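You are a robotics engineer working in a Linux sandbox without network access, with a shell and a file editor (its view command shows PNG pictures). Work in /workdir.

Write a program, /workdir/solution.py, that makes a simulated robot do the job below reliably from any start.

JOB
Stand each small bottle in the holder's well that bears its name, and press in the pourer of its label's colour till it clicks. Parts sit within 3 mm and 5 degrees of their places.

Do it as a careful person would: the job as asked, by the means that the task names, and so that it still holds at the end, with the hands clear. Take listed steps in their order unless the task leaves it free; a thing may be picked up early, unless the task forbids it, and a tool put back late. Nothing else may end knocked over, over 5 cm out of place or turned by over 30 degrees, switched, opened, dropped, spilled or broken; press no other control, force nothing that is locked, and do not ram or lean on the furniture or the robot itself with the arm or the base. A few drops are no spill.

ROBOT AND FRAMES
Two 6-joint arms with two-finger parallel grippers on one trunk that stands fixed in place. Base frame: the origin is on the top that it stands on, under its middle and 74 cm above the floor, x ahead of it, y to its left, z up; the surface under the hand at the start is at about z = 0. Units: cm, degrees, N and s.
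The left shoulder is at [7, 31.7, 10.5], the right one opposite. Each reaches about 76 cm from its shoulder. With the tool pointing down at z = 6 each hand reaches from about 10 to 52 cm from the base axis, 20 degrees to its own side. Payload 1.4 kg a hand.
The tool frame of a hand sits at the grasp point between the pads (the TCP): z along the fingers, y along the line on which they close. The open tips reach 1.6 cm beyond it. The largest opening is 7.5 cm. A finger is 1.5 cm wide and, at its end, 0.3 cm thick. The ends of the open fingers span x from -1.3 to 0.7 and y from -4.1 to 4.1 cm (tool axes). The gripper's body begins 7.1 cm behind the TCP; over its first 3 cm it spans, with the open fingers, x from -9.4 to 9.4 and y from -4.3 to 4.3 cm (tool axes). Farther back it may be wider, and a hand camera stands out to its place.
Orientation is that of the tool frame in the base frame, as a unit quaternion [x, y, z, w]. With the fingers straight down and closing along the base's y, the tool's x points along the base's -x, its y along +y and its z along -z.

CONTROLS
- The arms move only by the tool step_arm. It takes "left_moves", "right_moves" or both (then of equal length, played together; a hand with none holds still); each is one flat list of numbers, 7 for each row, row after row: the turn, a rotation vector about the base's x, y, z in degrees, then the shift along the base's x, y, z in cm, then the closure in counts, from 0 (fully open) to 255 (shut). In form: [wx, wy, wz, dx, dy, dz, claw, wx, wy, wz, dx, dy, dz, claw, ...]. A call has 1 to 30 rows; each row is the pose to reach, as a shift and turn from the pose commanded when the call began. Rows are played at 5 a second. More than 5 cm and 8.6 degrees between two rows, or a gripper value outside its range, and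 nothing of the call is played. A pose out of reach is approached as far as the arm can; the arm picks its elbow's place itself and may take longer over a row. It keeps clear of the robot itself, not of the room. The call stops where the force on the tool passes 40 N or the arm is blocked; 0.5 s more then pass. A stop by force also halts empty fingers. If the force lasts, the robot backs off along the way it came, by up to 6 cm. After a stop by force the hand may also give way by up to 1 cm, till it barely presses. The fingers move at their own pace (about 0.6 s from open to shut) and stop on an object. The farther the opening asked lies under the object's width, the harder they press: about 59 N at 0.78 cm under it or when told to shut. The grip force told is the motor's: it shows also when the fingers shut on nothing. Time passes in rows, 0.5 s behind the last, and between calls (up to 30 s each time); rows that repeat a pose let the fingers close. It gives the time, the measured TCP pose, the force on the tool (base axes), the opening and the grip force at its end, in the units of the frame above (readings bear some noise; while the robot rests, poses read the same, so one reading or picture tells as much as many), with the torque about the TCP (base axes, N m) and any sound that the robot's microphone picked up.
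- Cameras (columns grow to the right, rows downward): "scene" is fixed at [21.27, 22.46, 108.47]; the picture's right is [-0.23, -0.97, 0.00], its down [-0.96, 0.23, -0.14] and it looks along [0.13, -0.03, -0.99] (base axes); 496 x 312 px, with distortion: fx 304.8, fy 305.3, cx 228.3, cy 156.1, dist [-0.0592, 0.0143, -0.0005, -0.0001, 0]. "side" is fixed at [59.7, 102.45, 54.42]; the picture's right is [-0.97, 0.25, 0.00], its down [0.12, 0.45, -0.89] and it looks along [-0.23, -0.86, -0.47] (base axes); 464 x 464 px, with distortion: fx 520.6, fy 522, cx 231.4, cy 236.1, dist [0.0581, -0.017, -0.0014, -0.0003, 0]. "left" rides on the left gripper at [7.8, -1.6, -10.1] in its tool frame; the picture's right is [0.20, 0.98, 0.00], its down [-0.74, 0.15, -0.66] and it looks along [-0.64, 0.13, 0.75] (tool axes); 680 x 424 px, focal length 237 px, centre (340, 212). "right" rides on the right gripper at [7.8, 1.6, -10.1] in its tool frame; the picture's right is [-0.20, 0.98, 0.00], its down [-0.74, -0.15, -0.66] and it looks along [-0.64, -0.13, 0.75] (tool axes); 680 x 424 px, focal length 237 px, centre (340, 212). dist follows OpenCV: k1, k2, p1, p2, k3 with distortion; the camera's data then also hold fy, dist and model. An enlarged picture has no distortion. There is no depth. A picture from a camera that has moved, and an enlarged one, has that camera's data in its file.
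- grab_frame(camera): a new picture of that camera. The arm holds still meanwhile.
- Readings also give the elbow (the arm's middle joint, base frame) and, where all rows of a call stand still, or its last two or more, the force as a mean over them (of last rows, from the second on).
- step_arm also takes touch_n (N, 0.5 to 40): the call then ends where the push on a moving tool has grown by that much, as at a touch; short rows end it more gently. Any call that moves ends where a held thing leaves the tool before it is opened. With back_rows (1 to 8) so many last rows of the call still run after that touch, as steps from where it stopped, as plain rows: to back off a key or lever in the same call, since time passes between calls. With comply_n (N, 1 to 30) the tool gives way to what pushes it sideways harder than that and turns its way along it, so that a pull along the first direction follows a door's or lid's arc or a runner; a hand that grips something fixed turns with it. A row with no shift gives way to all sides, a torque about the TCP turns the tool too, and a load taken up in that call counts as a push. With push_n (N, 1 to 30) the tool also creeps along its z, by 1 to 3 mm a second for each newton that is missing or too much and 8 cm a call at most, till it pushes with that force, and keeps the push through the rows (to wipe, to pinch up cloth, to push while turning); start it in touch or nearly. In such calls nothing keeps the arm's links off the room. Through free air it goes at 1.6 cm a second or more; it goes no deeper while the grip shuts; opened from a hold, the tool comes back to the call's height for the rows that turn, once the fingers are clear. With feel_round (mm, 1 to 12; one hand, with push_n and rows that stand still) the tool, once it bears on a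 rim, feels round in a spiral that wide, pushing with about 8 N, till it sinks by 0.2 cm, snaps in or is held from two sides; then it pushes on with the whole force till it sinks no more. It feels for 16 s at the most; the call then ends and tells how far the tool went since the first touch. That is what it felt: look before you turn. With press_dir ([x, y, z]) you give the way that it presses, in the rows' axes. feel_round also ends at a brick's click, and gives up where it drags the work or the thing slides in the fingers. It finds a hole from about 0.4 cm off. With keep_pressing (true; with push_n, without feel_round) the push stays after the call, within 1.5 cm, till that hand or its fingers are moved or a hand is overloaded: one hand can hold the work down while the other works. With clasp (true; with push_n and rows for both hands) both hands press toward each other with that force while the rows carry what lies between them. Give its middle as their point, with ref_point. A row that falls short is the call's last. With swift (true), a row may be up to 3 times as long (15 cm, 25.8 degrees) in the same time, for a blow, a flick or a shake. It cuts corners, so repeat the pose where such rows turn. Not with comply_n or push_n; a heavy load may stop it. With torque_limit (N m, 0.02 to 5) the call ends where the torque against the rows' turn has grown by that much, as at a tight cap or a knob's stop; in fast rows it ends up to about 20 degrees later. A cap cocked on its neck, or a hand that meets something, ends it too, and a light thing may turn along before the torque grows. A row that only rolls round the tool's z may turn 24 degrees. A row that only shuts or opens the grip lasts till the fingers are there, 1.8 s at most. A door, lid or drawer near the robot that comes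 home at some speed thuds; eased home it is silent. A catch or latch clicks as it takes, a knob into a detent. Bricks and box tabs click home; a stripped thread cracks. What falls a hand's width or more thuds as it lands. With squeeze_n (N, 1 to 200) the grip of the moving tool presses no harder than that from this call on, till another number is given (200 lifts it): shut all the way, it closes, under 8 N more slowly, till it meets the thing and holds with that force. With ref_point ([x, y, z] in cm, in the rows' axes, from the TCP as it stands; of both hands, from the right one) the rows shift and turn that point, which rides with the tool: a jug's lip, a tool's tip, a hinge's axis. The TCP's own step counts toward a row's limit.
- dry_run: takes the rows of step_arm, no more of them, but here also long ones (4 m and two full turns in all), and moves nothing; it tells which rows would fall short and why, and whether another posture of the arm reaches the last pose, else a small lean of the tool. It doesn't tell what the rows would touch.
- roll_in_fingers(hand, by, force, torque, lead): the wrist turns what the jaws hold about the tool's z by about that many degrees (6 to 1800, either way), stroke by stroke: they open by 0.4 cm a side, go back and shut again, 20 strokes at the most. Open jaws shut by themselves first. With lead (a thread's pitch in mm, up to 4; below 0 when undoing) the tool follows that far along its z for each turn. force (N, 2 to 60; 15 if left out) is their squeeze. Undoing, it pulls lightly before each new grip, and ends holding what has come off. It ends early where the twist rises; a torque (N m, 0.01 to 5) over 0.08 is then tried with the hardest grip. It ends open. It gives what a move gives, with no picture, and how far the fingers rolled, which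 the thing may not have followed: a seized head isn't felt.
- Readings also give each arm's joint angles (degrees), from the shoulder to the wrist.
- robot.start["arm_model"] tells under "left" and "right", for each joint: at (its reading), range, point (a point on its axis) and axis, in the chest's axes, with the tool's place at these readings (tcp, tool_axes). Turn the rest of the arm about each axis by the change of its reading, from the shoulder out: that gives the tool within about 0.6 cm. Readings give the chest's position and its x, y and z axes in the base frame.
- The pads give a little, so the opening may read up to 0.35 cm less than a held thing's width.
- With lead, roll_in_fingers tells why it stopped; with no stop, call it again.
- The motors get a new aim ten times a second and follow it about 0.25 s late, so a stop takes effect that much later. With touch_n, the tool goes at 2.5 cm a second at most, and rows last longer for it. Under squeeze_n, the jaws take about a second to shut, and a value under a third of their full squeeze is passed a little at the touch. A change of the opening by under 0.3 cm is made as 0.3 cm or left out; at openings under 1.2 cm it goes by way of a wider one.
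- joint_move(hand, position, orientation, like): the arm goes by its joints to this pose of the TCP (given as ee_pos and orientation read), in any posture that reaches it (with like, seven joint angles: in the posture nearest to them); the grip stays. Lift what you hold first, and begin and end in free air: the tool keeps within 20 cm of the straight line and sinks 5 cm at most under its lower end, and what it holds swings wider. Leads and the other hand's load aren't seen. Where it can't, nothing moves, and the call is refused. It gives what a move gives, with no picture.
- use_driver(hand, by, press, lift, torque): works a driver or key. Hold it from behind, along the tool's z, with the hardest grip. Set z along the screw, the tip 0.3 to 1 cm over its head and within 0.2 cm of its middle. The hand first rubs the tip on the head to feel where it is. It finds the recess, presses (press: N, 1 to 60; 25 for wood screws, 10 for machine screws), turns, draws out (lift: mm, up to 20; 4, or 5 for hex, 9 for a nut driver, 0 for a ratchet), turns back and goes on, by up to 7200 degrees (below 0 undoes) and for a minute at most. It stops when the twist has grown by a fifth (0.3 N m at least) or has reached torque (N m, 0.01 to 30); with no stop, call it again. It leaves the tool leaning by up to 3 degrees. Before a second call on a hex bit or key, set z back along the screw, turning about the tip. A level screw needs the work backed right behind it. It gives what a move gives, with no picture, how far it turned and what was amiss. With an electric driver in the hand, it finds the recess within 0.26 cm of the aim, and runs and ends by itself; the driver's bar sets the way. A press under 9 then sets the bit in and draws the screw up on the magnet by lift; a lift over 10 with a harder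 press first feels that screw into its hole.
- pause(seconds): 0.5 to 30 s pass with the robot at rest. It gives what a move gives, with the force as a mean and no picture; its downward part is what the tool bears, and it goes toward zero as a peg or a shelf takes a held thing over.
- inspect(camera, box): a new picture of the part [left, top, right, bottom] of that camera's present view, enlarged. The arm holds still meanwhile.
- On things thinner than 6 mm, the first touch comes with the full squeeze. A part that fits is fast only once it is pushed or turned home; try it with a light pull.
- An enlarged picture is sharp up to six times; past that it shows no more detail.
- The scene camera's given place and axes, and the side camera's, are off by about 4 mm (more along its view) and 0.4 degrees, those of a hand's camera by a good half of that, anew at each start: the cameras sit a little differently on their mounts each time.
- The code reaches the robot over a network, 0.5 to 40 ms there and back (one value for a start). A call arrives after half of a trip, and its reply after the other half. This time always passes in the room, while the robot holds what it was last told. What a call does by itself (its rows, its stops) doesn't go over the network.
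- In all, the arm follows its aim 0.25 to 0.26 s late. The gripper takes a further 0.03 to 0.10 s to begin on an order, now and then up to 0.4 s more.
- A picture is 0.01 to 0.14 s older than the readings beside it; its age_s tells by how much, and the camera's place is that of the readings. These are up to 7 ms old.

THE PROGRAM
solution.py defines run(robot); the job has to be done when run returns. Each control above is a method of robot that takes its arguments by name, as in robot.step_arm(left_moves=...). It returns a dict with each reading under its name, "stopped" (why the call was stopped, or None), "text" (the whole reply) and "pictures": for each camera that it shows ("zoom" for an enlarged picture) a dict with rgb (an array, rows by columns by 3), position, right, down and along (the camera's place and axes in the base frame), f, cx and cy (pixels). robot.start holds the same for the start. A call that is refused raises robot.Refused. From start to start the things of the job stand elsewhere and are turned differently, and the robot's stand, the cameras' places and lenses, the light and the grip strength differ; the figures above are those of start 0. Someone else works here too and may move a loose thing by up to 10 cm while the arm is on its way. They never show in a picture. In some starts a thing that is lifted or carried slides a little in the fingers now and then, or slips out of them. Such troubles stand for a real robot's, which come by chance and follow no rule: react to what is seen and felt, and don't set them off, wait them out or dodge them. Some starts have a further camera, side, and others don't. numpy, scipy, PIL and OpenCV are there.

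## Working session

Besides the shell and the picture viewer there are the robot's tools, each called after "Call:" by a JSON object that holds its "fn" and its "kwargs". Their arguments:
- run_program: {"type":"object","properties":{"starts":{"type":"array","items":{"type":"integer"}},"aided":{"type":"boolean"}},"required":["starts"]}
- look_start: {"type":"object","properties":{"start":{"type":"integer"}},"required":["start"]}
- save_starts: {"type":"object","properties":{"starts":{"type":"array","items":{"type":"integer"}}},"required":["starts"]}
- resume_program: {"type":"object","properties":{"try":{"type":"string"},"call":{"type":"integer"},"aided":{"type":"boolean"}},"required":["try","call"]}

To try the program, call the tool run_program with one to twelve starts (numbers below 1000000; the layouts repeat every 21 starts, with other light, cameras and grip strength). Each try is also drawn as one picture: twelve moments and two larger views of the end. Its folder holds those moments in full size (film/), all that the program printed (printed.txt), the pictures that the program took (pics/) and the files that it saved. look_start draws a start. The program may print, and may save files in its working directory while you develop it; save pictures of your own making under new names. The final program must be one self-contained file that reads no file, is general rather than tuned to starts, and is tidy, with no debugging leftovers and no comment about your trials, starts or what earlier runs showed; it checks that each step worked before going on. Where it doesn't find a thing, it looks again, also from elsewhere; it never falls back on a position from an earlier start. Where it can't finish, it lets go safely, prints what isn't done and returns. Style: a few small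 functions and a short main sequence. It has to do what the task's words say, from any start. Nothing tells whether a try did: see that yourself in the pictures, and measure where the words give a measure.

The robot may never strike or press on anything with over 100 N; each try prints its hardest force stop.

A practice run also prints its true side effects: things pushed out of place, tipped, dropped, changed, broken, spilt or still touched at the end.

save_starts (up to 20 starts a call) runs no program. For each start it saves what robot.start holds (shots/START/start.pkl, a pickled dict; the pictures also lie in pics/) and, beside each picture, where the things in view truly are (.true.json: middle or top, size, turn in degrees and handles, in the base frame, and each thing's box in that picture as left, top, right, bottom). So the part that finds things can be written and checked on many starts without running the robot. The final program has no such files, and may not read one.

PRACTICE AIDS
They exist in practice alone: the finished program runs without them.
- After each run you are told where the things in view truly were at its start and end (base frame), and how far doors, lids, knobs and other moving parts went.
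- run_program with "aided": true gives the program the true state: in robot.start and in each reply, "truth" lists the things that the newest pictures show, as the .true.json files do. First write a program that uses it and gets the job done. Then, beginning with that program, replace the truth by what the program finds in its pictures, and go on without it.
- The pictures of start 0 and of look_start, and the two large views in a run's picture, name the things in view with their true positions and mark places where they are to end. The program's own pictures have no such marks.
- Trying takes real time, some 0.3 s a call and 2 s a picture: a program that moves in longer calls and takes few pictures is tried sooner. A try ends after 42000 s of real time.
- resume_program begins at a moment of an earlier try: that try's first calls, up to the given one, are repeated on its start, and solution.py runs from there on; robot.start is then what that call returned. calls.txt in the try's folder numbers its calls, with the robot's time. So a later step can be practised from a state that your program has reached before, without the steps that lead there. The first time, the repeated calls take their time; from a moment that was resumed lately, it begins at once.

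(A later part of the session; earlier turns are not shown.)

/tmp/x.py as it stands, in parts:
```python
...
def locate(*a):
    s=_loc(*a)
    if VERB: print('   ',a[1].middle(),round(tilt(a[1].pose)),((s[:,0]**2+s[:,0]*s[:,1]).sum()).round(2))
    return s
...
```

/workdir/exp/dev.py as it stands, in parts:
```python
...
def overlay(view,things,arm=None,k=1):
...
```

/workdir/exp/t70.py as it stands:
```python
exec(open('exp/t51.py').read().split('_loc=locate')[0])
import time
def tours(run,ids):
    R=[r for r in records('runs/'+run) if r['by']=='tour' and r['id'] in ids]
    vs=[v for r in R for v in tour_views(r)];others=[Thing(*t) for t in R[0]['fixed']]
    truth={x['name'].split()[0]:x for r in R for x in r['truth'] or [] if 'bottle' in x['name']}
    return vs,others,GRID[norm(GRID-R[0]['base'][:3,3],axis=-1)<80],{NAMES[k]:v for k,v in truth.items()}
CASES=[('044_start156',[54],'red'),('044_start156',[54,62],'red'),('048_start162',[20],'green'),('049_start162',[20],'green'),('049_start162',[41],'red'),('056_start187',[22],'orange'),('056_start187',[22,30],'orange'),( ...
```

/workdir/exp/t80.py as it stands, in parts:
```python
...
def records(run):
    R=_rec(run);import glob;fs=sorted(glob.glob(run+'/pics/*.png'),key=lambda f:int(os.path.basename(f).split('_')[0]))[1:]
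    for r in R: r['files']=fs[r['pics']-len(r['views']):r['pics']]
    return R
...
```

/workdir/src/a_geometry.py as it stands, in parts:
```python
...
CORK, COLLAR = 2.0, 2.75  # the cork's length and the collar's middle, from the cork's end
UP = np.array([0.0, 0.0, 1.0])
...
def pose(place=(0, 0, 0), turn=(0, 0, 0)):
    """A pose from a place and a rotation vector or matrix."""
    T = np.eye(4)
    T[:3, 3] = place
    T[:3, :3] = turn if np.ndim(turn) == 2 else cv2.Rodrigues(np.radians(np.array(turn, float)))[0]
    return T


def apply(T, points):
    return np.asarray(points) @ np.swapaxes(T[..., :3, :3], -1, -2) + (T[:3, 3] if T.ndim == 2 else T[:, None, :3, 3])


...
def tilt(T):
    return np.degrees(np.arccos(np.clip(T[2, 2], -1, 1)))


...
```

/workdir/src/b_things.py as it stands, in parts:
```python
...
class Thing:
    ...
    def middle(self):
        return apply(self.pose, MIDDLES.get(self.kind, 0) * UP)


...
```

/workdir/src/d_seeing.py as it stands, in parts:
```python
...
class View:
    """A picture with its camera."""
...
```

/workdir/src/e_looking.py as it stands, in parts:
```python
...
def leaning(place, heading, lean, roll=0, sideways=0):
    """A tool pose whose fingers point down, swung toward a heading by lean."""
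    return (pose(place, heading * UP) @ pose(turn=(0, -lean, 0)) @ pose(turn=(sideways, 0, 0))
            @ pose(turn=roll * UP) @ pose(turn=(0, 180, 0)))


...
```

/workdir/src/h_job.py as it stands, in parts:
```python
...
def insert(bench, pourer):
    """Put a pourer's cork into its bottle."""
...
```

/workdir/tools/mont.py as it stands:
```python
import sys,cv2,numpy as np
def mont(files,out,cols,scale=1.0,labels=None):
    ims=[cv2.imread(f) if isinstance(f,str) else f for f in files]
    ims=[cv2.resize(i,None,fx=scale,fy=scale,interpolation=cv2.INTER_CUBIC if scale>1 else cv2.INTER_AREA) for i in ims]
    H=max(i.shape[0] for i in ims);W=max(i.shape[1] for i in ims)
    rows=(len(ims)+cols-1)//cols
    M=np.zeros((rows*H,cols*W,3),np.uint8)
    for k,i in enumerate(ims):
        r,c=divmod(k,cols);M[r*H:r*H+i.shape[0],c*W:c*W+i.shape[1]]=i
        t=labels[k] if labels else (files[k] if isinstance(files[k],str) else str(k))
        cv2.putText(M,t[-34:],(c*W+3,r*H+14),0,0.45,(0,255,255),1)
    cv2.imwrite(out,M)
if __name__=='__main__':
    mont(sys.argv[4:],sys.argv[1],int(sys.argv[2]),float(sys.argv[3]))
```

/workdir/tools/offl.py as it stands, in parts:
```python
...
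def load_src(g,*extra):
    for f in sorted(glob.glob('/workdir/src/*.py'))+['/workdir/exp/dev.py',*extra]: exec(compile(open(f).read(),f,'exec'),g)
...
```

```bash
cd /workdir; P=runs/075_start274/pics; python3 tools/mont.py v/m.jpg 3 0.75 $P/655_zoom.png $P/664_zoom.png $P/670_zoom.png $P/676_zoom.png $P/687_zoom.png $P/693_zoom.png $P/704_zoom.png $P/718_zoom.png $P/726_zoom.png $P/738_zoom.png $P/743_zoom.png $P/747_zoom.png; cat $P/726_zoom.json
```

```text
{"position": [37.14, -26.81, 12.49], "right": [-0.1389, 0.9764, 0.1651], "down": [-0.3316, -0.203, 0.9213], "along": [0.9331, 0.0731, 0.352], "f": 436.8, "cx": 361.2, "cy": 379.7, "age_s": 0.054}
```

View /workdir/v/m.jpg

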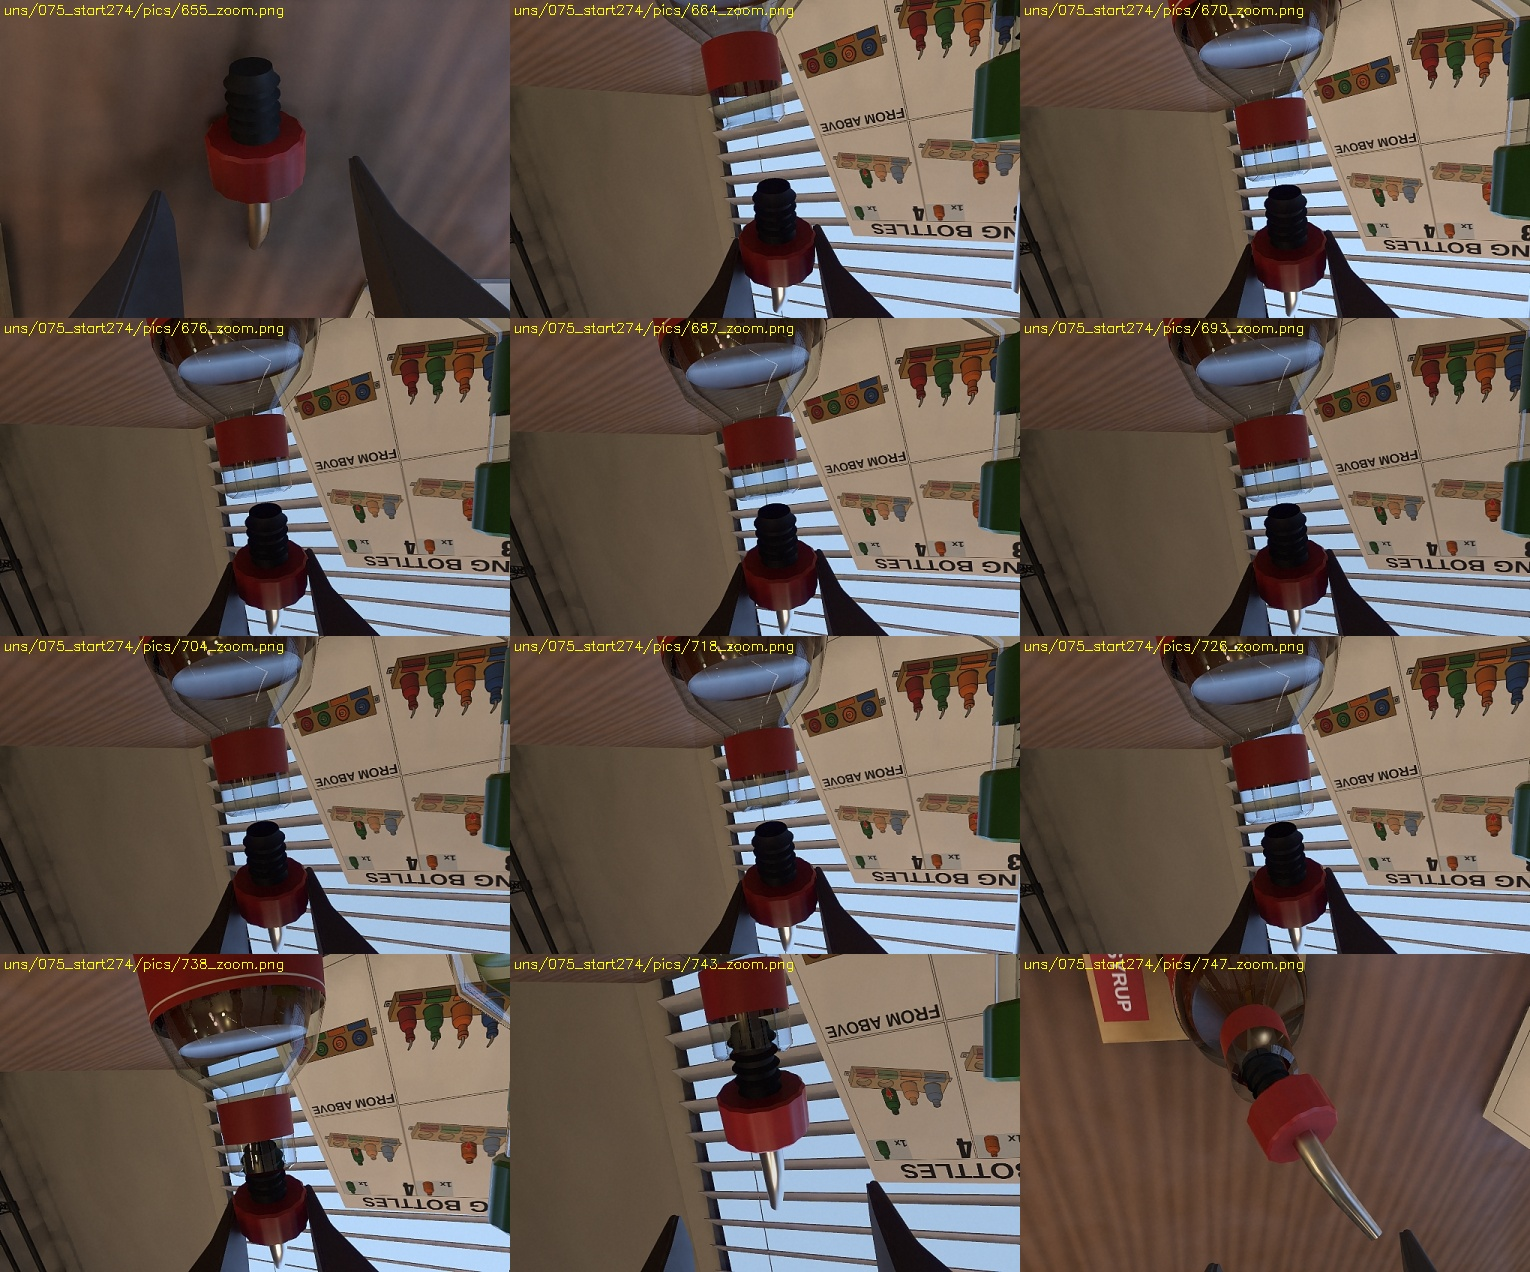

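```bash
cd /workdir; ls exp | tr '\n' ' '; echo; ls runs/075_start274; ls runs/*/looks.pkl | wc -l; ls runs/*/looks.pkl | tail -70 | tr '\n' ' '; ls shots | tr '\n' ' '; grep -l looks.pkl exp/*.py tools/*.py
```

```text
caught.py caught2.py dev.py e1.py e10.py e2.py e3.py e4.py e5.py e6.py e7.py e8.py e9.py ed1.py ed2.py ed3.py flip.pkl force.py fresh.py fresh162.py fresh232.py freshN.py leaf.pkl lib0.py prep.py r1.py setup.py spout.pkl state.py stop254.py t1.py t10.py t11.py t12.py t13.py t14.py t15.py t16.py t17.py t18.py t19.py t2.py t20.py t21.py t22.py t23.py t24.py t25.py t26.py t27.py t28.py t29.py t3.py t30.py t31.py t32.py t33.py t34.py t35.py t36.py t37.py t38.py t39.py t4.py t40.py t41.py t42.py t43.py t44.py t45.py t46.py t47.py t48.py t49.py t5.py t50.py t51.py t52.py t6.py t60.py t61.py t62.py t63.py t64.py t65.py t66.py t67.py t68.py t69.py t7.py t70.py t71.py t72.py t73.py t74.py t75.py t76.py t77.py t78.py t79.py t8.py t80.py t81.py t82.py t83.py t84.py t85.py t86.py t87.py t88.py t89.py t9.py t90.py trace.py vis0.py 
calls.txt
film
film.png
pics
printed.txt
solution.py
101
runs/042_start132/looks.pkl runs/042_start134/looks.pkl runs/043_start126/looks.pkl runs/043_start135/looks.pkl runs/043_start136/looks.pkl runs/043_start137/looks.pkl runs/043_start138/looks.pkl runs/043_start139/looks.pkl runs/043_start140/looks.pkl runs/043_start141/looks.pkl runs/043_start142/looks.pkl runs/043_start143/looks.pkl runs/043_start144/looks.pkl runs/043_start147/looks.pkl runs/044_start126/looks.pkl runs/044_start145/looks.pkl runs/044_start148/looks.pkl runs/044_start149/looks.pkl runs/044_start150/looks.pkl runs/044_start152/looks.pkl runs/044_start153/looks.pkl runs/044_start155/looks.pkl runs/044_start156/looks.pkl runs/044_start157/looks.pkl runs/044_start158/looks.pkl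 runs/044_start159/looks.pkl runs/046_start162/looks.pkl runs/046_start165/looks.pkl runs/046_start169/looks.pkl runs/048_start162/looks.pkl runs/049_start162/looks.pkl runs/050_start174/looks.pkl runs/050_start176/looks.pkl runs/050_start177/looks.pkl runs/050_start178/looks.pkl runs/050_start179/looks.pkl runs/050_start180/looks.pkl runs/050_start181/looks.pkl runs/050_start182/looks.pkl runs/050_start183/looks.pkl runs/050_start184/looks.pkl runs/050_start185/looks.pkl runs/050_start186/looks.pkl runs/051_start181/looks.pkl runs/054_start187/looks.pkl runs/056_start187/looks.pkl runs/059_start187/looks.pkl runs/060_start202/looks.pkl runs/060_start203/looks.pkl runs/060_start204/looks.pkl runs/060_start205/looks.pkl runs/060_start206/looks.pkl runs/060_start207/looks.pkl runs/060_start208/looks.pkl runs/060_start210/looks.pkl runs/065_start232/looks.pkl runs/066_start232/looks.pkl runs/067_start232/looks.pkl runs/068_start232/looks.pkl runs/069_start229/looks.pkl runs/069_start232/looks.pkl runs/069_start236/looks.pkl runs/069_start237/looks.pkl runs/072_start233/looks.pkl runs/072_start254/looks.pkl runs/073_start254/looks.pkl runs/076_start246/looks.pkl runs/076_start274/looks.pkl runs/077_start274/looks.pkl runs/078_start274/looks.pkl 0 1 10 11 12 13 14 15 16 162 17 18 187 19 2 21 22 23 232 24 26 27 28 29 3 30 31 32 33 34 35 36 37 38 39 5 6 8 9 exp/e4.py
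exp/t25.py
exp/t28.py
exp/t30.py
exp/t34.py
exp/t35.py
exp/t40.py
exp/t43.py
exp/t61.py
exp/t67.py
exp/t68.py
exp/t71.py
exp/t73.py
exp/t78.py
exp/t90.py
exp/trace.py
tools/replay.py
```

Call:
{"fn": "save_starts", "kwargs": {"starts": [274,246]}}

```text
shots/274: start.pkl, pics/000_scene.true.json, pics/000_right.true.json, pics/000_left.true.json, pics/000_side.true.json
shots/246: start.pkl, pics/000_scene.true.json, pics/000_right.true.json, pics/000_left.true.json, pics/000_side.true.json
```

```bash
cd /workdir; python3 - <<'E'
import json
for s in (274,246):
    d=json.load(open(f'shots/{s}/pics/000_scene.true.json'))
    d=d if isinstance(d,list) else d.get('things',d)
    for t in d:
        if 'pourer' in t['name']: print(s,{k:v for k,v in t.items() if k not in('box',)})
E
cat exp/t90.py; cat exp/lib0.py | head -60; cat exp/t78.py
```

```text
274 {'name': 'blue pourer', 'centre': [42.3, -20.3, 5.0], 'size': [3.1, 3.0, 8.0], 'yaw': 15.0, 'tilt': 0, 'foot_top_z': [1.0, 9.0]}
274 {'name': 'orange pourer', 'centre': [33.9, 0.8, 1.5], 'size': [3.1, 3.0, 8.0], 'yaw': 157.0, 'tilt': 90, 'foot_top_z': [-0.3, 3.2]}
274 {'name': 'green pourer', 'centre': [54.5, -47.6, 1.5], 'size': [3.1, 3.0, 8.0], 'yaw': -156.0, 'tilt': 90, 'foot_top_z': [-0.3, 3.2]}
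274 {'name': 'red pourer', 'centre': [34.0, -45.0, 1.5], 'size': [3.1, 3.0, 8.0], 'yaw': 95.0, 'tilt': 90, 'foot_top_z': [-0.3, 3.2]}
274 {'name': 'pourer block', 'centre': [31.1, -25.5, 1.4], 'size': [20.0, 5.0, 2.8], 'yaw': -45.0, 'tilt': 0, 'foot_top_z': [0.0, 2.8]}
246 {'name': 'blue pourer', 'centre': [51.0, -14.9, 1.5], 'size': [3.1, 3.0, 8.0], 'yaw': -99.0, 'tilt': 90, 'foot_top_z': [-0.3, 3.2]}
246 {'name': 'orange pourer', 'centre': [14.5, 1.7, 1.5], 'size': [3.1, 3.0, 8.0], 'yaw': -179.0, 'tilt': 90, 'foot_top_z': [-0.3, 3.2]}
246 {'name': 'green pourer', 'centre': [15.5, -21.9, 1.5], 'size': [3.1, 3.0, 8.0], 'yaw': 44.0, 'tilt': 90, 'foot_top_z': [-0.3, 3.2]}
246 {'name': 'red pourer', 'centre': [38.1, -1.1, 1.5], 'size': [3.1, 3.0, 8.0], 'yaw': -162.0, 'tilt': 90, 'foot_top_z': [-0.3, 3.2]}
246 {'name': 'pourer block', 'centre': [31.1, -25.5, 1.4], 'size': [20.0, 5.0, 2.8], 'yaw': -45.0, 'tilt': 0, 'foot_top_z': [0.0, 2.8]}
import sys,json,glob,numpy as np,cv2,os,time
sys.path.insert(0,'/workdir')
from tools.offl import load_src
g={};load_src(g);globals().update({k:v for k,v in g.items() if not k.startswith('__')})
from tools.replay import records,build
n=0;t0=time.time()
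for run in sorted(glob.glob('runs/0[5-7]*/looks.pkl'))[::-1]:
    run=os.path.dirname(run)
    try: rs=records(run)
    except Exception as e: print(run,e);continue
    for r in rs:
        if r['by']!='refine': continue
        main=[i for i,t in enumerate(r['things']) if t[0]=='bottle' and t[3] is not None and t[3][3]==0.5]
        if not main or len(r['files'])<2: continue
        res=[]
        for hs in ((0,),(0,-.7,.7)):
            arm,vs,sp=build(g,r);th=list(sp)[main[0]]
            for view, corners, side in itertools.product(vs, FINGER_SHADOWS, (-1, 1)):
                view.cover(apply(arm.tool(), (corners + [0, arm.opening / 2, 0]) * [1, side, 1]))
            sh=look(arm,vs,sp,*r['args'],heights=hs)[0]
            res.append((apply(inv(arm.tool())@th.pose,6.6*UP),sh[th].max(0),sum(s.sum() for s in sh.values()),gap(r['tool'],arm.tool())[:3]))
        n+=1
        if norm(res[0][0]-res[1][0])>0.08 or res[0][1].sum()<1: print(run[5:],r['id'],th,res[1][0]-res[0][0],res[0][1],res[1][1],f'{res[0][2]:.1f} {res[1][2]:.1f}',res[0][3],res[1][3],flush=True)
    if time.time()-t0>520: break
print(n,'looks',run)
import numpy as np, cv2, time, pickle
from scipy.spatial.transform import Rotation as Rot
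np.set_printoptions(precision=2,suppress=True,linewidth=170)
def rx(a): c,s=np.cos(a),np.sin(a); return np.array([[1,0,0],[0,c,-s],[0,s,c]])
def ry(a): c,s=np.cos(a),np.sin(a); return np.array([[c,0,s],[0,1,0],[-s,0,c]])
def rz(a): c,s=np.cos(a),np.sin(a); return np.array([[c,-s,0],[s,c,0],[0,0,1]])
D=np.pi/180
FLIP=np.diag([-1.,1,-1])
# own joints: yaw (ccw), shoulder, elbow, pitch, side, roll in degrees; zero = upper arm up, forearm level, tool down
def toq(hand,a):
    s=1 if hand=='right' else -1
    return np.array([s*a[0],a[1],a[3]-90,a[4]-90,-s*(a[5]-90),-s*a[6]])
def base(hand): return np.array([6,-30 if hand=='right' else 30,10.5])
def fk(hand,q):
    q=np.asarray(q)*D
    R=rz(q[0]);p=base(hand)+R@[2,0,0]
    R=R@ry(q[1]);p=p+R@[0,0,26.4]
    R=R@ry(q[2]);p=p+R@[24.5,0,6]
    R=R@ry(q[3]);p=p+R@[0,0,-7.4]
    R=R@rx(q[4])@rz(q[5])@FLIP
    return p+R@[4.4,0,16.63],R
def ik(hand,p,R):
    w=p-R@[4.4,0,16.63]-base(hand)
    a=np.arctan2(w[1],w[0]);M=rz(-a)@R@FLIP
    side=-np.arcsin(M[1,2]);pit=np.arctan2(M[0,2],M[2,2]);roll=np.arctan2(M[1,0],M[1,1])
    r=np.hypot(w[0],w[1])-2+7.4*np.sin(pit);z=w[2]+7.4*np.cos(pit)
    l1,l2=26.4,np.hypot(24.5,6);d=np.hypot(r,z)
    if d>l1+l2: return None
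    sh=np.arctan2(r,z)-np.arccos((l1*l1+d*d-l2*l2)/(2*l1*d))
    el=np.pi-np.arccos((l1*l1+l2*l2-d*d)/(2*l1*l2))-np.arctan2(24.5,6)
    return np.array([a,sh,el,pit-sh-el,side,roll])/D
LO=np.array([-148,-88,-88,-178,-88,-118]);HI=np.array([148,118,85,-2,88,118])
def ok(q,m=0): return q is not None and (q>=LO+m).all() and (q<=HI-m).all()
def orient(az,lean,roll=0,side=0): return rz(az*D)@ry(-lean*D)@rx(side*D)@rz(roll*D)@FLIP
class Arm:
    def __init__(s,robot,hand):
        s.robot,s.hand,s.claw=robot,hand,0; s.take(robot.start); s.cp,s.cR=s.p.copy(),s.R.copy()
    def take(s,r):
        h=s.hand;s.r=r
        s.p=np.array(r[h+'_ee_pos']);s.R=Rot.from_quat(r[h+'_orientation']).as_matrix();s.q=toq(h,r[h+'_joint angles'])
        s.F=np.array(r.get(h+'_mean force',r[h+'_contact_force']));s.open=r[h+'_opening'];s.T=np.array(r[h+'_wrist_torque'])
        for k in r:
            if 'reach' in k or 'sound' in k or 'hear' in k or 'clear' in k: print('   NOTE',k,r[k])
        if r['stopped']: print('   STOP',r['stopped'])
        return r
    def play(s,poses,**kw):
        for i in range(0,len(poses),30):
            rows=[]
            for p,R in poses[i:i+30]: rows+=[*Rot.from_matrix(R@s.cR.T).as_rotvec(degrees=True),*(p-s.cp),s.claw]
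            s.take(s.robot.step_arm(**{s.hand+'_moves':[float(x) for x in rows]},**kw)); s.cp,s.cR=p,R
            if s.r['stopped']: s.cp,s.cR=s.p.copy(),s.R.copy(); break
        return s.r
    def joints(s,q,hold=2,**kw):
        q0=ik(s.hand,s.cp,s.cR);n=1
        while True:
            P=[fk(s.hand,q0+(q-q0)*t) for t in np.linspace(0,1,n+1)]
            if all(np.linalg.norm(a[0]-b[0])<3.5 and Rot.from_matrix(a[1]@b[1].T).magnitude()<7*D for a,b in zip(P,P[1:])): break
            n+=1
        return s.play(P[1:]+P[-1:]*hold,**kw)
    def goto(s,p,R,**kw):
exec(open('exp/t70.py').read())
import glob
yes,no=[],[]
for run in sorted(glob.glob('runs/0[456]*')):
    if not(os.path.exists(run+'/looks.pkl') and os.path.exists(run+'/pics')) or run[5:8]<'044' or run[5:8] in('048','049','056','059'): continue
    R=[r for r in records(run) if r['by']=='tour']
    S=sorted(glob.glob(run+'/state*.pkl'),key=lambda f:int(f.split('state')[-1][:-4]))
    for r in R[1:]:
        vs=tour_views(r);h=[Thing(*t) for t in r['fixed'] if t[0]=='holder'][0];out=[]
        for c in COLOURS:
            w=h.pose@pose((WELLS[h.colour.index(c)],0,WELL_FLOOR))
            out.append(fit_bottle(vs,c,w,(0.3,0.3,0.01,0.01,0.01,0.01))[1])
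        print(run[5:],r['id'],np.round(out,1),flush=True)
```

```bash
cd /workdir; cat tools/replay.py tools/offl.py; for n in 654 655 663 664 725 726; do ls runs/075_start274/pics/$n* | tr '\n' ' '; cat runs/075_start274/pics/${n}_*.json; echo; done
```

```text
import pickle,glob,os,cv2,numpy as np
OFF={'056_start187':1}
def records(run):
    f=open(run+'/looks.pkl','rb');pics=[p for p in sorted(glob.glob(run+'/pics/*.png'),key=lambda s:int(os.path.basename(s).split('_')[0])) if not os.path.basename(p).startswith('000_')][OFF.get(os.path.basename(run),0):];out=[]
    while True:
        try: r=pickle.load(f)
        except EOFError: break
        r['files']=pics[r['pics']-len(r['views']):r['pics']];r['run']=run;out.append(r)
    return out
def build(g,r):
    vs=[]
    for d,f in zip(r['views'],r['files']):
        v=g['View'].__new__(g['View']);v.__dict__.update(d);v.rgb=cv2.imread(f)[...,::-1].copy();v.blurred={};v.clear=np.ones(v.rgb.shape[:2],np.uint8);vs.append(v)
    class A:
        lens=r['lens'];drift=np.eye(4);load=None;opening=r['opening']
        def tool(s): return r['tool']@s.drift
        def held(s): return s.tool()@s.load.pose if s.load else s.tool()
    a=A();sp={}
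    for k,p,c,s,l in r['things']:
        t=g['Thing'](k,p.copy(),c);sp[t]=s
        if l: a.load=t
    return a,vs,sp
def centre(g,a,t):
    return g['apply'](a.held() if t is a.load else t.pose,(0,0,4.0 if t.kind=='pourer' else 5.9))
import glob,pickle,json
from tools.util import *
def load_src(g,*extra):
    for f in sorted(glob.glob('/workdir/src/*.py'))+['/workdir/exp/dev.py',*extra]: exec(compile(open(f).read(),f,'exec'),g)
def thaw(g,ds):
    out=[]
    for d in ds:
        v=g['View'].__new__(g['View']);v.__dict__.update(d);v.rgb=d['rgb'].astype(np.float32)/255;v.blurred={};v.clear=np.ones(v.rgb.shape[:2],np.uint8);out.append(v)
    return out
def load_survey(g,f):
    d=pickle.load(open(f,'rb'));vs=thaw(g,d['views']);th=[g['Thing'](*t) for t in d['things']]
    sc=[v for v in vs if v.pose[2,3]>80];h=g['Thing']('holder',th[0].pose,th[0].colour);g['locate'](sc,h,(1,1,1,.01,.01,.01),.6,.15)
    for v in sc: v.pose[:3,3]-=h.pose[:3,3]-th[0].pose[:3,3]
    s=int(f.split('start')[-1].split('/')[0]);s=28 if s%21==7 else s%21
    T=g['true_things']({'truth':[x for f in glob.glob(f'shots/{s}/pics/*.true.json') for x in json.load(open(f))['things']]})
    return d,vs,th,T
def crops(g,vs,x,r=6,n=160,extra=()):
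    out=[]
    for v in vs:
        p=g['apply'](x.pose,(0,0,4));L=g['apply'](np.linalg.inv(v.pose),p);uv=v.project(p)
        if L[2]<3 or not v.holds(uv): continue
        k=n/2/(r*v.f[0]/L[2]);M=np.array([[k,0,n/2-k*uv[0]],[0,k,n/2-k*uv[1]]])
        im=cv2.warpAffine((v.rgb[...,::-1]**.75*255).astype(np.uint8),M,(n,n),flags=cv2.INTER_CUBIC)
        for X,*_ in g['outlines'](x)+list(extra):
            h=cv2.convexHull((v.project(g['apply'](x.pose,X))@M[:,:2].T+M[:,2]).astype(np.float32))[:,0]
            for a,b in zip(h,np.roll(h,-1,0)):
                for u in np.arange(0,1,5/max(np.linalg.norm(b-a),5)): cv2.circle(im,tuple(np.rint(a+u*(b-a)).astype(int)),0,(0,255,255),-1)
        if x.kind=='pourer':
            for u in v.project(g['apply'](x.pose,g['SPOUT']))@M[:,:2].T+M[:,2]: cv2.circle(im,tuple(np.rint(u).astype(int)),1,(255,0,255),-1)
        out.append(im)
    return out
runs/075_start274/pics/654_right.json runs/075_start274/pics/654_right.png {"position": [24.46, 10.09, 14.58], "right": [0.529, 0.8284, 0.1844], "down": [0.5448, -0.4982, 0.6745], "along": [0.6506, -0.2564, -0.7149], "f": 237.0, "cx": 340.0, "cy": 212.0, "age_s": 0.048}
runs/075_start274/pics/655_zoom.json runs/075_start274/pics/655_zoom.png {"position": [24.46, 10.09, 14.58], "right": [0.5289, 0.8285, 0.1845], "down": [0.5449, -0.4981, 0.6745], "along": [0.6507, -0.2562, -0.7149], "f": 680.0, "cx": 341.4, "cy": 328.2, "age_s": 0.031}
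runs/075_start274/pics/663_right.json runs/075_start274/pics/663_right.png {"position": [36.21, -26.51, 14.33], "right": [-0.1292, 0.9823, 0.1355], "down": [-0.3273, -0.1713, 0.9293], "along": [0.9361, 0.0758, 0.3437], "f": 237.0, "cx": 340.0, "cy": 212.0, "age_s": 0.031}
runs/075_start274/pics/664_zoom.json runs/075_start274/pics/664_zoom.png {"position": [36.22, -26.51, 14.34], "right": [-0.1297, 0.9823, 0.1349], "down": [-0.328, -0.1709, 0.9291], "along": [0.9358, 0.0763, 0.3444], "f": 450.2, "cx": 357.1, "cy": 372.5, "age_s": 0.048}
runs/075_start274/pics/725_right.json runs/075_start274/pics/725_right.png {"position": [37.14, -26.81, 12.49], "right": [-0.1389, 0.9764, 0.1651], "down": [-0.3315, -0.203, 0.9213], "along": [0.9331, 0.0732, 0.352], "f": 237.0, "cx": 340.0, "cy": 212.0, "age_s": 0.037}
runs/075_start274/pics/726_zoom.json runs/075_start274/pics/726_zoom.png {"position": [37.14, -26.81, 12.49], "right": [-0.1389, 0.9764, 0.1651], "down": [-0.3316, -0.203, 0.9213], "along": [0.9331, 0.0731, 0.352], "f": 436.8, "cx": 361.2, "cy": 379.7, "age_s": 0.054}
```

```bash
cd /workdir; cat > exp/t91.py <<'E'
import sys,json,glob,numpy as np,cv2,os,time
sys.path.insert(0,'/workdir')
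from tools.offl import load_src
g={};load_src(g);globals().update({k:v for k,v in g.items() if not k.startswith('__')})
from tools.replay import records,build
def pic(f):
    d=json.load(open(f[:-4]+'.json'));d['rgb']=cv2.imread(f)[...,::-1].copy();return View(d)
lens=records('runs/078_start274')[0]['lens']
def held_fit(run,n,colour,back=0):
    vs=[pic(glob.glob(f'{run}/pics/{k}_*.png')[0]) for k in (n-1,n)]
    for v in vs: v.pose=lens
    out=[]
    for lean in range(30,131,10):
      for dep in (0.6,1.1):
        held=pose((dep+back)*UP)@inv(leaning((0,0,0),0,lean))@pose(-COLLAR*UP)
        t=Thing('pourer',held,colour);sh=locate(vs,t,(0.3,0.2,0.3,1.5,5,1.5),1.0,0.1)
        a=t.pose[:3,2];out.append((sh.sum(),lean,np.degrees(np.arctan2(-a[0],-a[2])),t.middle(),sh.max(0),t))
    out.sort(key=lambda o:-o[0]);return vs,out
E
cat exp/t91.py - > /tmp/x.py <<'E'
R='runs/075_start274'
ims=[]
for n,back in ((651,2.5),(655,2.5),(664,0),(670,0),(726,0),(738,0)):
    vs,out=held_fit(R,n,'red',back)
    print(n,*[f'| {o[0]:.2f} from {o[1]} -> {o[2]:.0f} {o[3]} {o[4]}' for o in out[:3]])
    ims.append(overlay(vs[1],[out[0][-1]]))
cv2.imwrite('v/m.jpg',np.vstack([np.hstack(ims[:3]),np.hstack(ims[3:])]))
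E
python3 - < /tmp/x.py
```

```text
651 | 2.05 from 90 -> 67 [1.29 0.12 3.94] [0.47 0.74] | 2.04 from 40 -> 64 [1.28 0.12 3.95] [0.48 0.73] | 2.01 from 90 -> 70 [1.21 0.1  4.28] [0.47 0.74]
655 | 2.24 from 90 -> 93 [ 0.12 -0.02  3.21] [0.71 0.53] | 2.24 from 100 -> 95 [ 0.12 -0.02  3.24] [0.71 0.53] | 2.21 from 110 -> 96 [ 0.14 -0.01  3.24] [0.71 0.52]
664 | 2.18 from 110 -> 96 [0.27 0.05 0.64] [0.55 0.68] | 2.14 from 90 -> 93 [ 0.15 -0.    0.74] [0.58 0.64] | 2.09 from 90 -> 92 [0.21 0.02 0.64] [0.55 0.66]
670 | 2.11 from 130 -> 112 [0.91 0.23 0.07] [0.35 0.84] | 2.09 from 90 -> 93 [0.23 0.03 0.65] [0.52 0.69] | 2.08 from 100 -> 95 [0.19 0.02 0.74] [0.57 0.65]
726 | 2.24 from 130 -> 111 [0.92 0.17 0.1 ] [0.4  0.84] | 2.22 from 110 -> 102 [0.51 0.04 0.51] [0.53 0.69] | 2.19 from 110 -> 100 [0.38 0.01 0.64] [0.55 0.69]
738 | 2.37 from 120 -> 100 [ 0.31 -0.02  0.7 ] [0.65 0.69] | 2.34 from 110 -> 99 [ 0.28 -0.02  0.72] [0.66 0.66] | 2.31 from 120 -> 99 [ 0.27 -0.04  0.75] [0.66 0.61]
```

View /workdir/v/m.jpg

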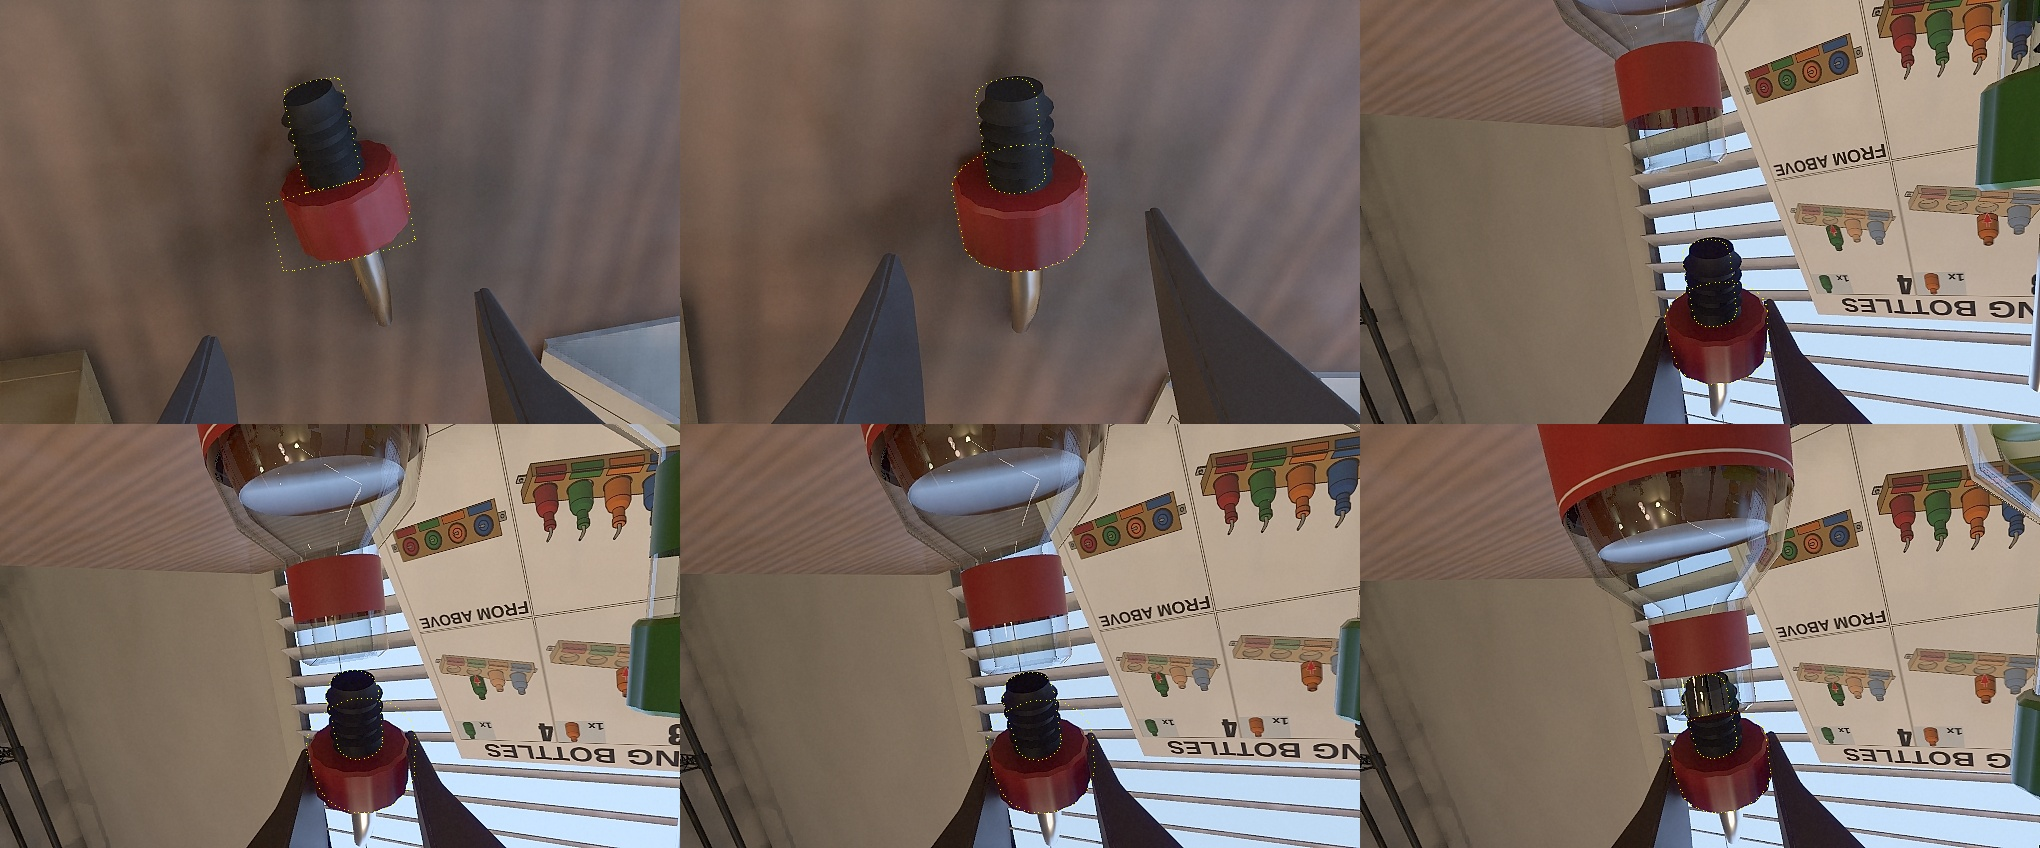

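```bash
cd /workdir; cat exp/t91.py - > /tmp/x.py <<'E'
R='runs/075_start274'
vs,out=held_fit(R,655,'red',2.5)
cam=pic(R+'/pics/655_zoom.png').pose
for o in out[:3]:
    T=cam@inv(lens)@o[-1].pose;print('tilt on table',tilt(T).round(0),apply(T,COLLAR*UP),T[:3,2])
print('tool z',(cam@inv(lens))[:3,2])
E
python3 - < /tmp/x.py; cat runs/070_start246/printed.txt; grep -n "inspect" runs/070_start246/calls.txt | awk -F: '$1>520 && $1<700' | cut -d: -f2 | cut -d' ' -f1 | tr '\n' ' '; ls runs/070_start246/pics | grep zoom.png | tail -50 | tr '\n' ' '; P=runs/075_start274/pics; python3 tools/mont.py v/m.jpg 4 0.55 $P/603_zoom.png $P/608_zoom.png $P/612_zoom.png $P/618_zoom.png $P/637_zoom.png $P/641_zoom.png $P/643_zoom.png $P/647_zoom.png $P/651_zoom.png $P/655_zoom.png $P/650_right.png $P/636_right.png
```

```text
tilt on table 89.0 [33.04  7.51  1.61] [ 0.9  -0.43  0.01]
tilt on table 91.0 [33.04  7.51  1.58] [ 0.91 -0.42 -0.02]
tilt on table 92.0 [33.03  7.52  1.58] [ 0.91 -0.42 -0.04]
tool z [ 0.13  0.13 -0.98]
Setback: the arm was stopped: stopped in row 4 (right hand): the arm was blocked (hand on something outside); the commanded pose is now the measured one.
Setback: the fingers did not get round the red pourer.
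522 525 535 540 546 550 563 571 577 583 589 595 598 608 614 625 631 637 647 654 660 672 677 681 685 489_zoom.png 501_zoom.png 506_zoom.png 520_zoom.png 538_zoom.png 545_zoom.png 554_zoom.png 557_zoom.png 563_zoom.png 567_zoom.png 577_zoom.png 582_zoom.png 588_zoom.png 592_zoom.png 606_zoom.png 614_zoom.png 620_zoom.png 627_zoom.png 633_zoom.png 639_zoom.png 642_zoom.png 652_zoom.png 659_zoom.png 670_zoom.png 676_zoom.png 682_zoom.png 693_zoom.png 700_zoom.png 706_zoom.png 719_zoom.png 724_zoom.png 728_zoom.png 732_zoom.png 752_zoom.png 753_zoom.png 762_zoom.png 763_zoom.png 772_zoom.png 773_zoom.png 782_zoom.png 783_zoom.png 795_zoom.png 801_zoom.png 817_zoom.png 818_zoom.png 827_zoom.png 828_zoom.png 838_zoom.png 844_zoom.png 861_zoom.png 
```

View /workdir/v/m.jpg

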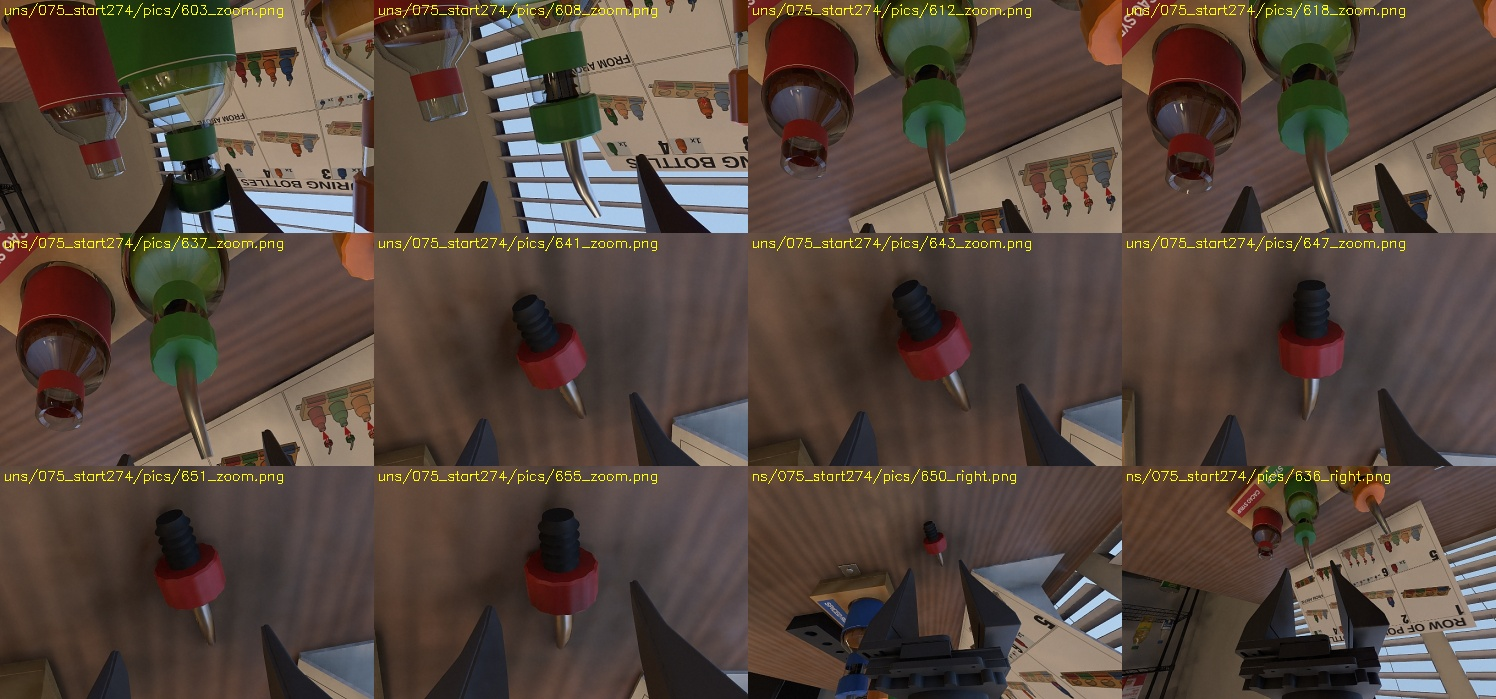

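```bash
cd /workdir; P=runs/070_start246/pics; python3 tools/mont.py v/m.jpg 4 0.55 $P/620_zoom.png $P/627_zoom.png $P/633_zoom.png $P/639_zoom.png $P/642_zoom.png $P/652_zoom.png $P/659_zoom.png $P/670_zoom.png $P/676_zoom.png $P/706_zoom.png $P/719_zoom.png $P/724_zoom.png
```

```text
(no output)
```

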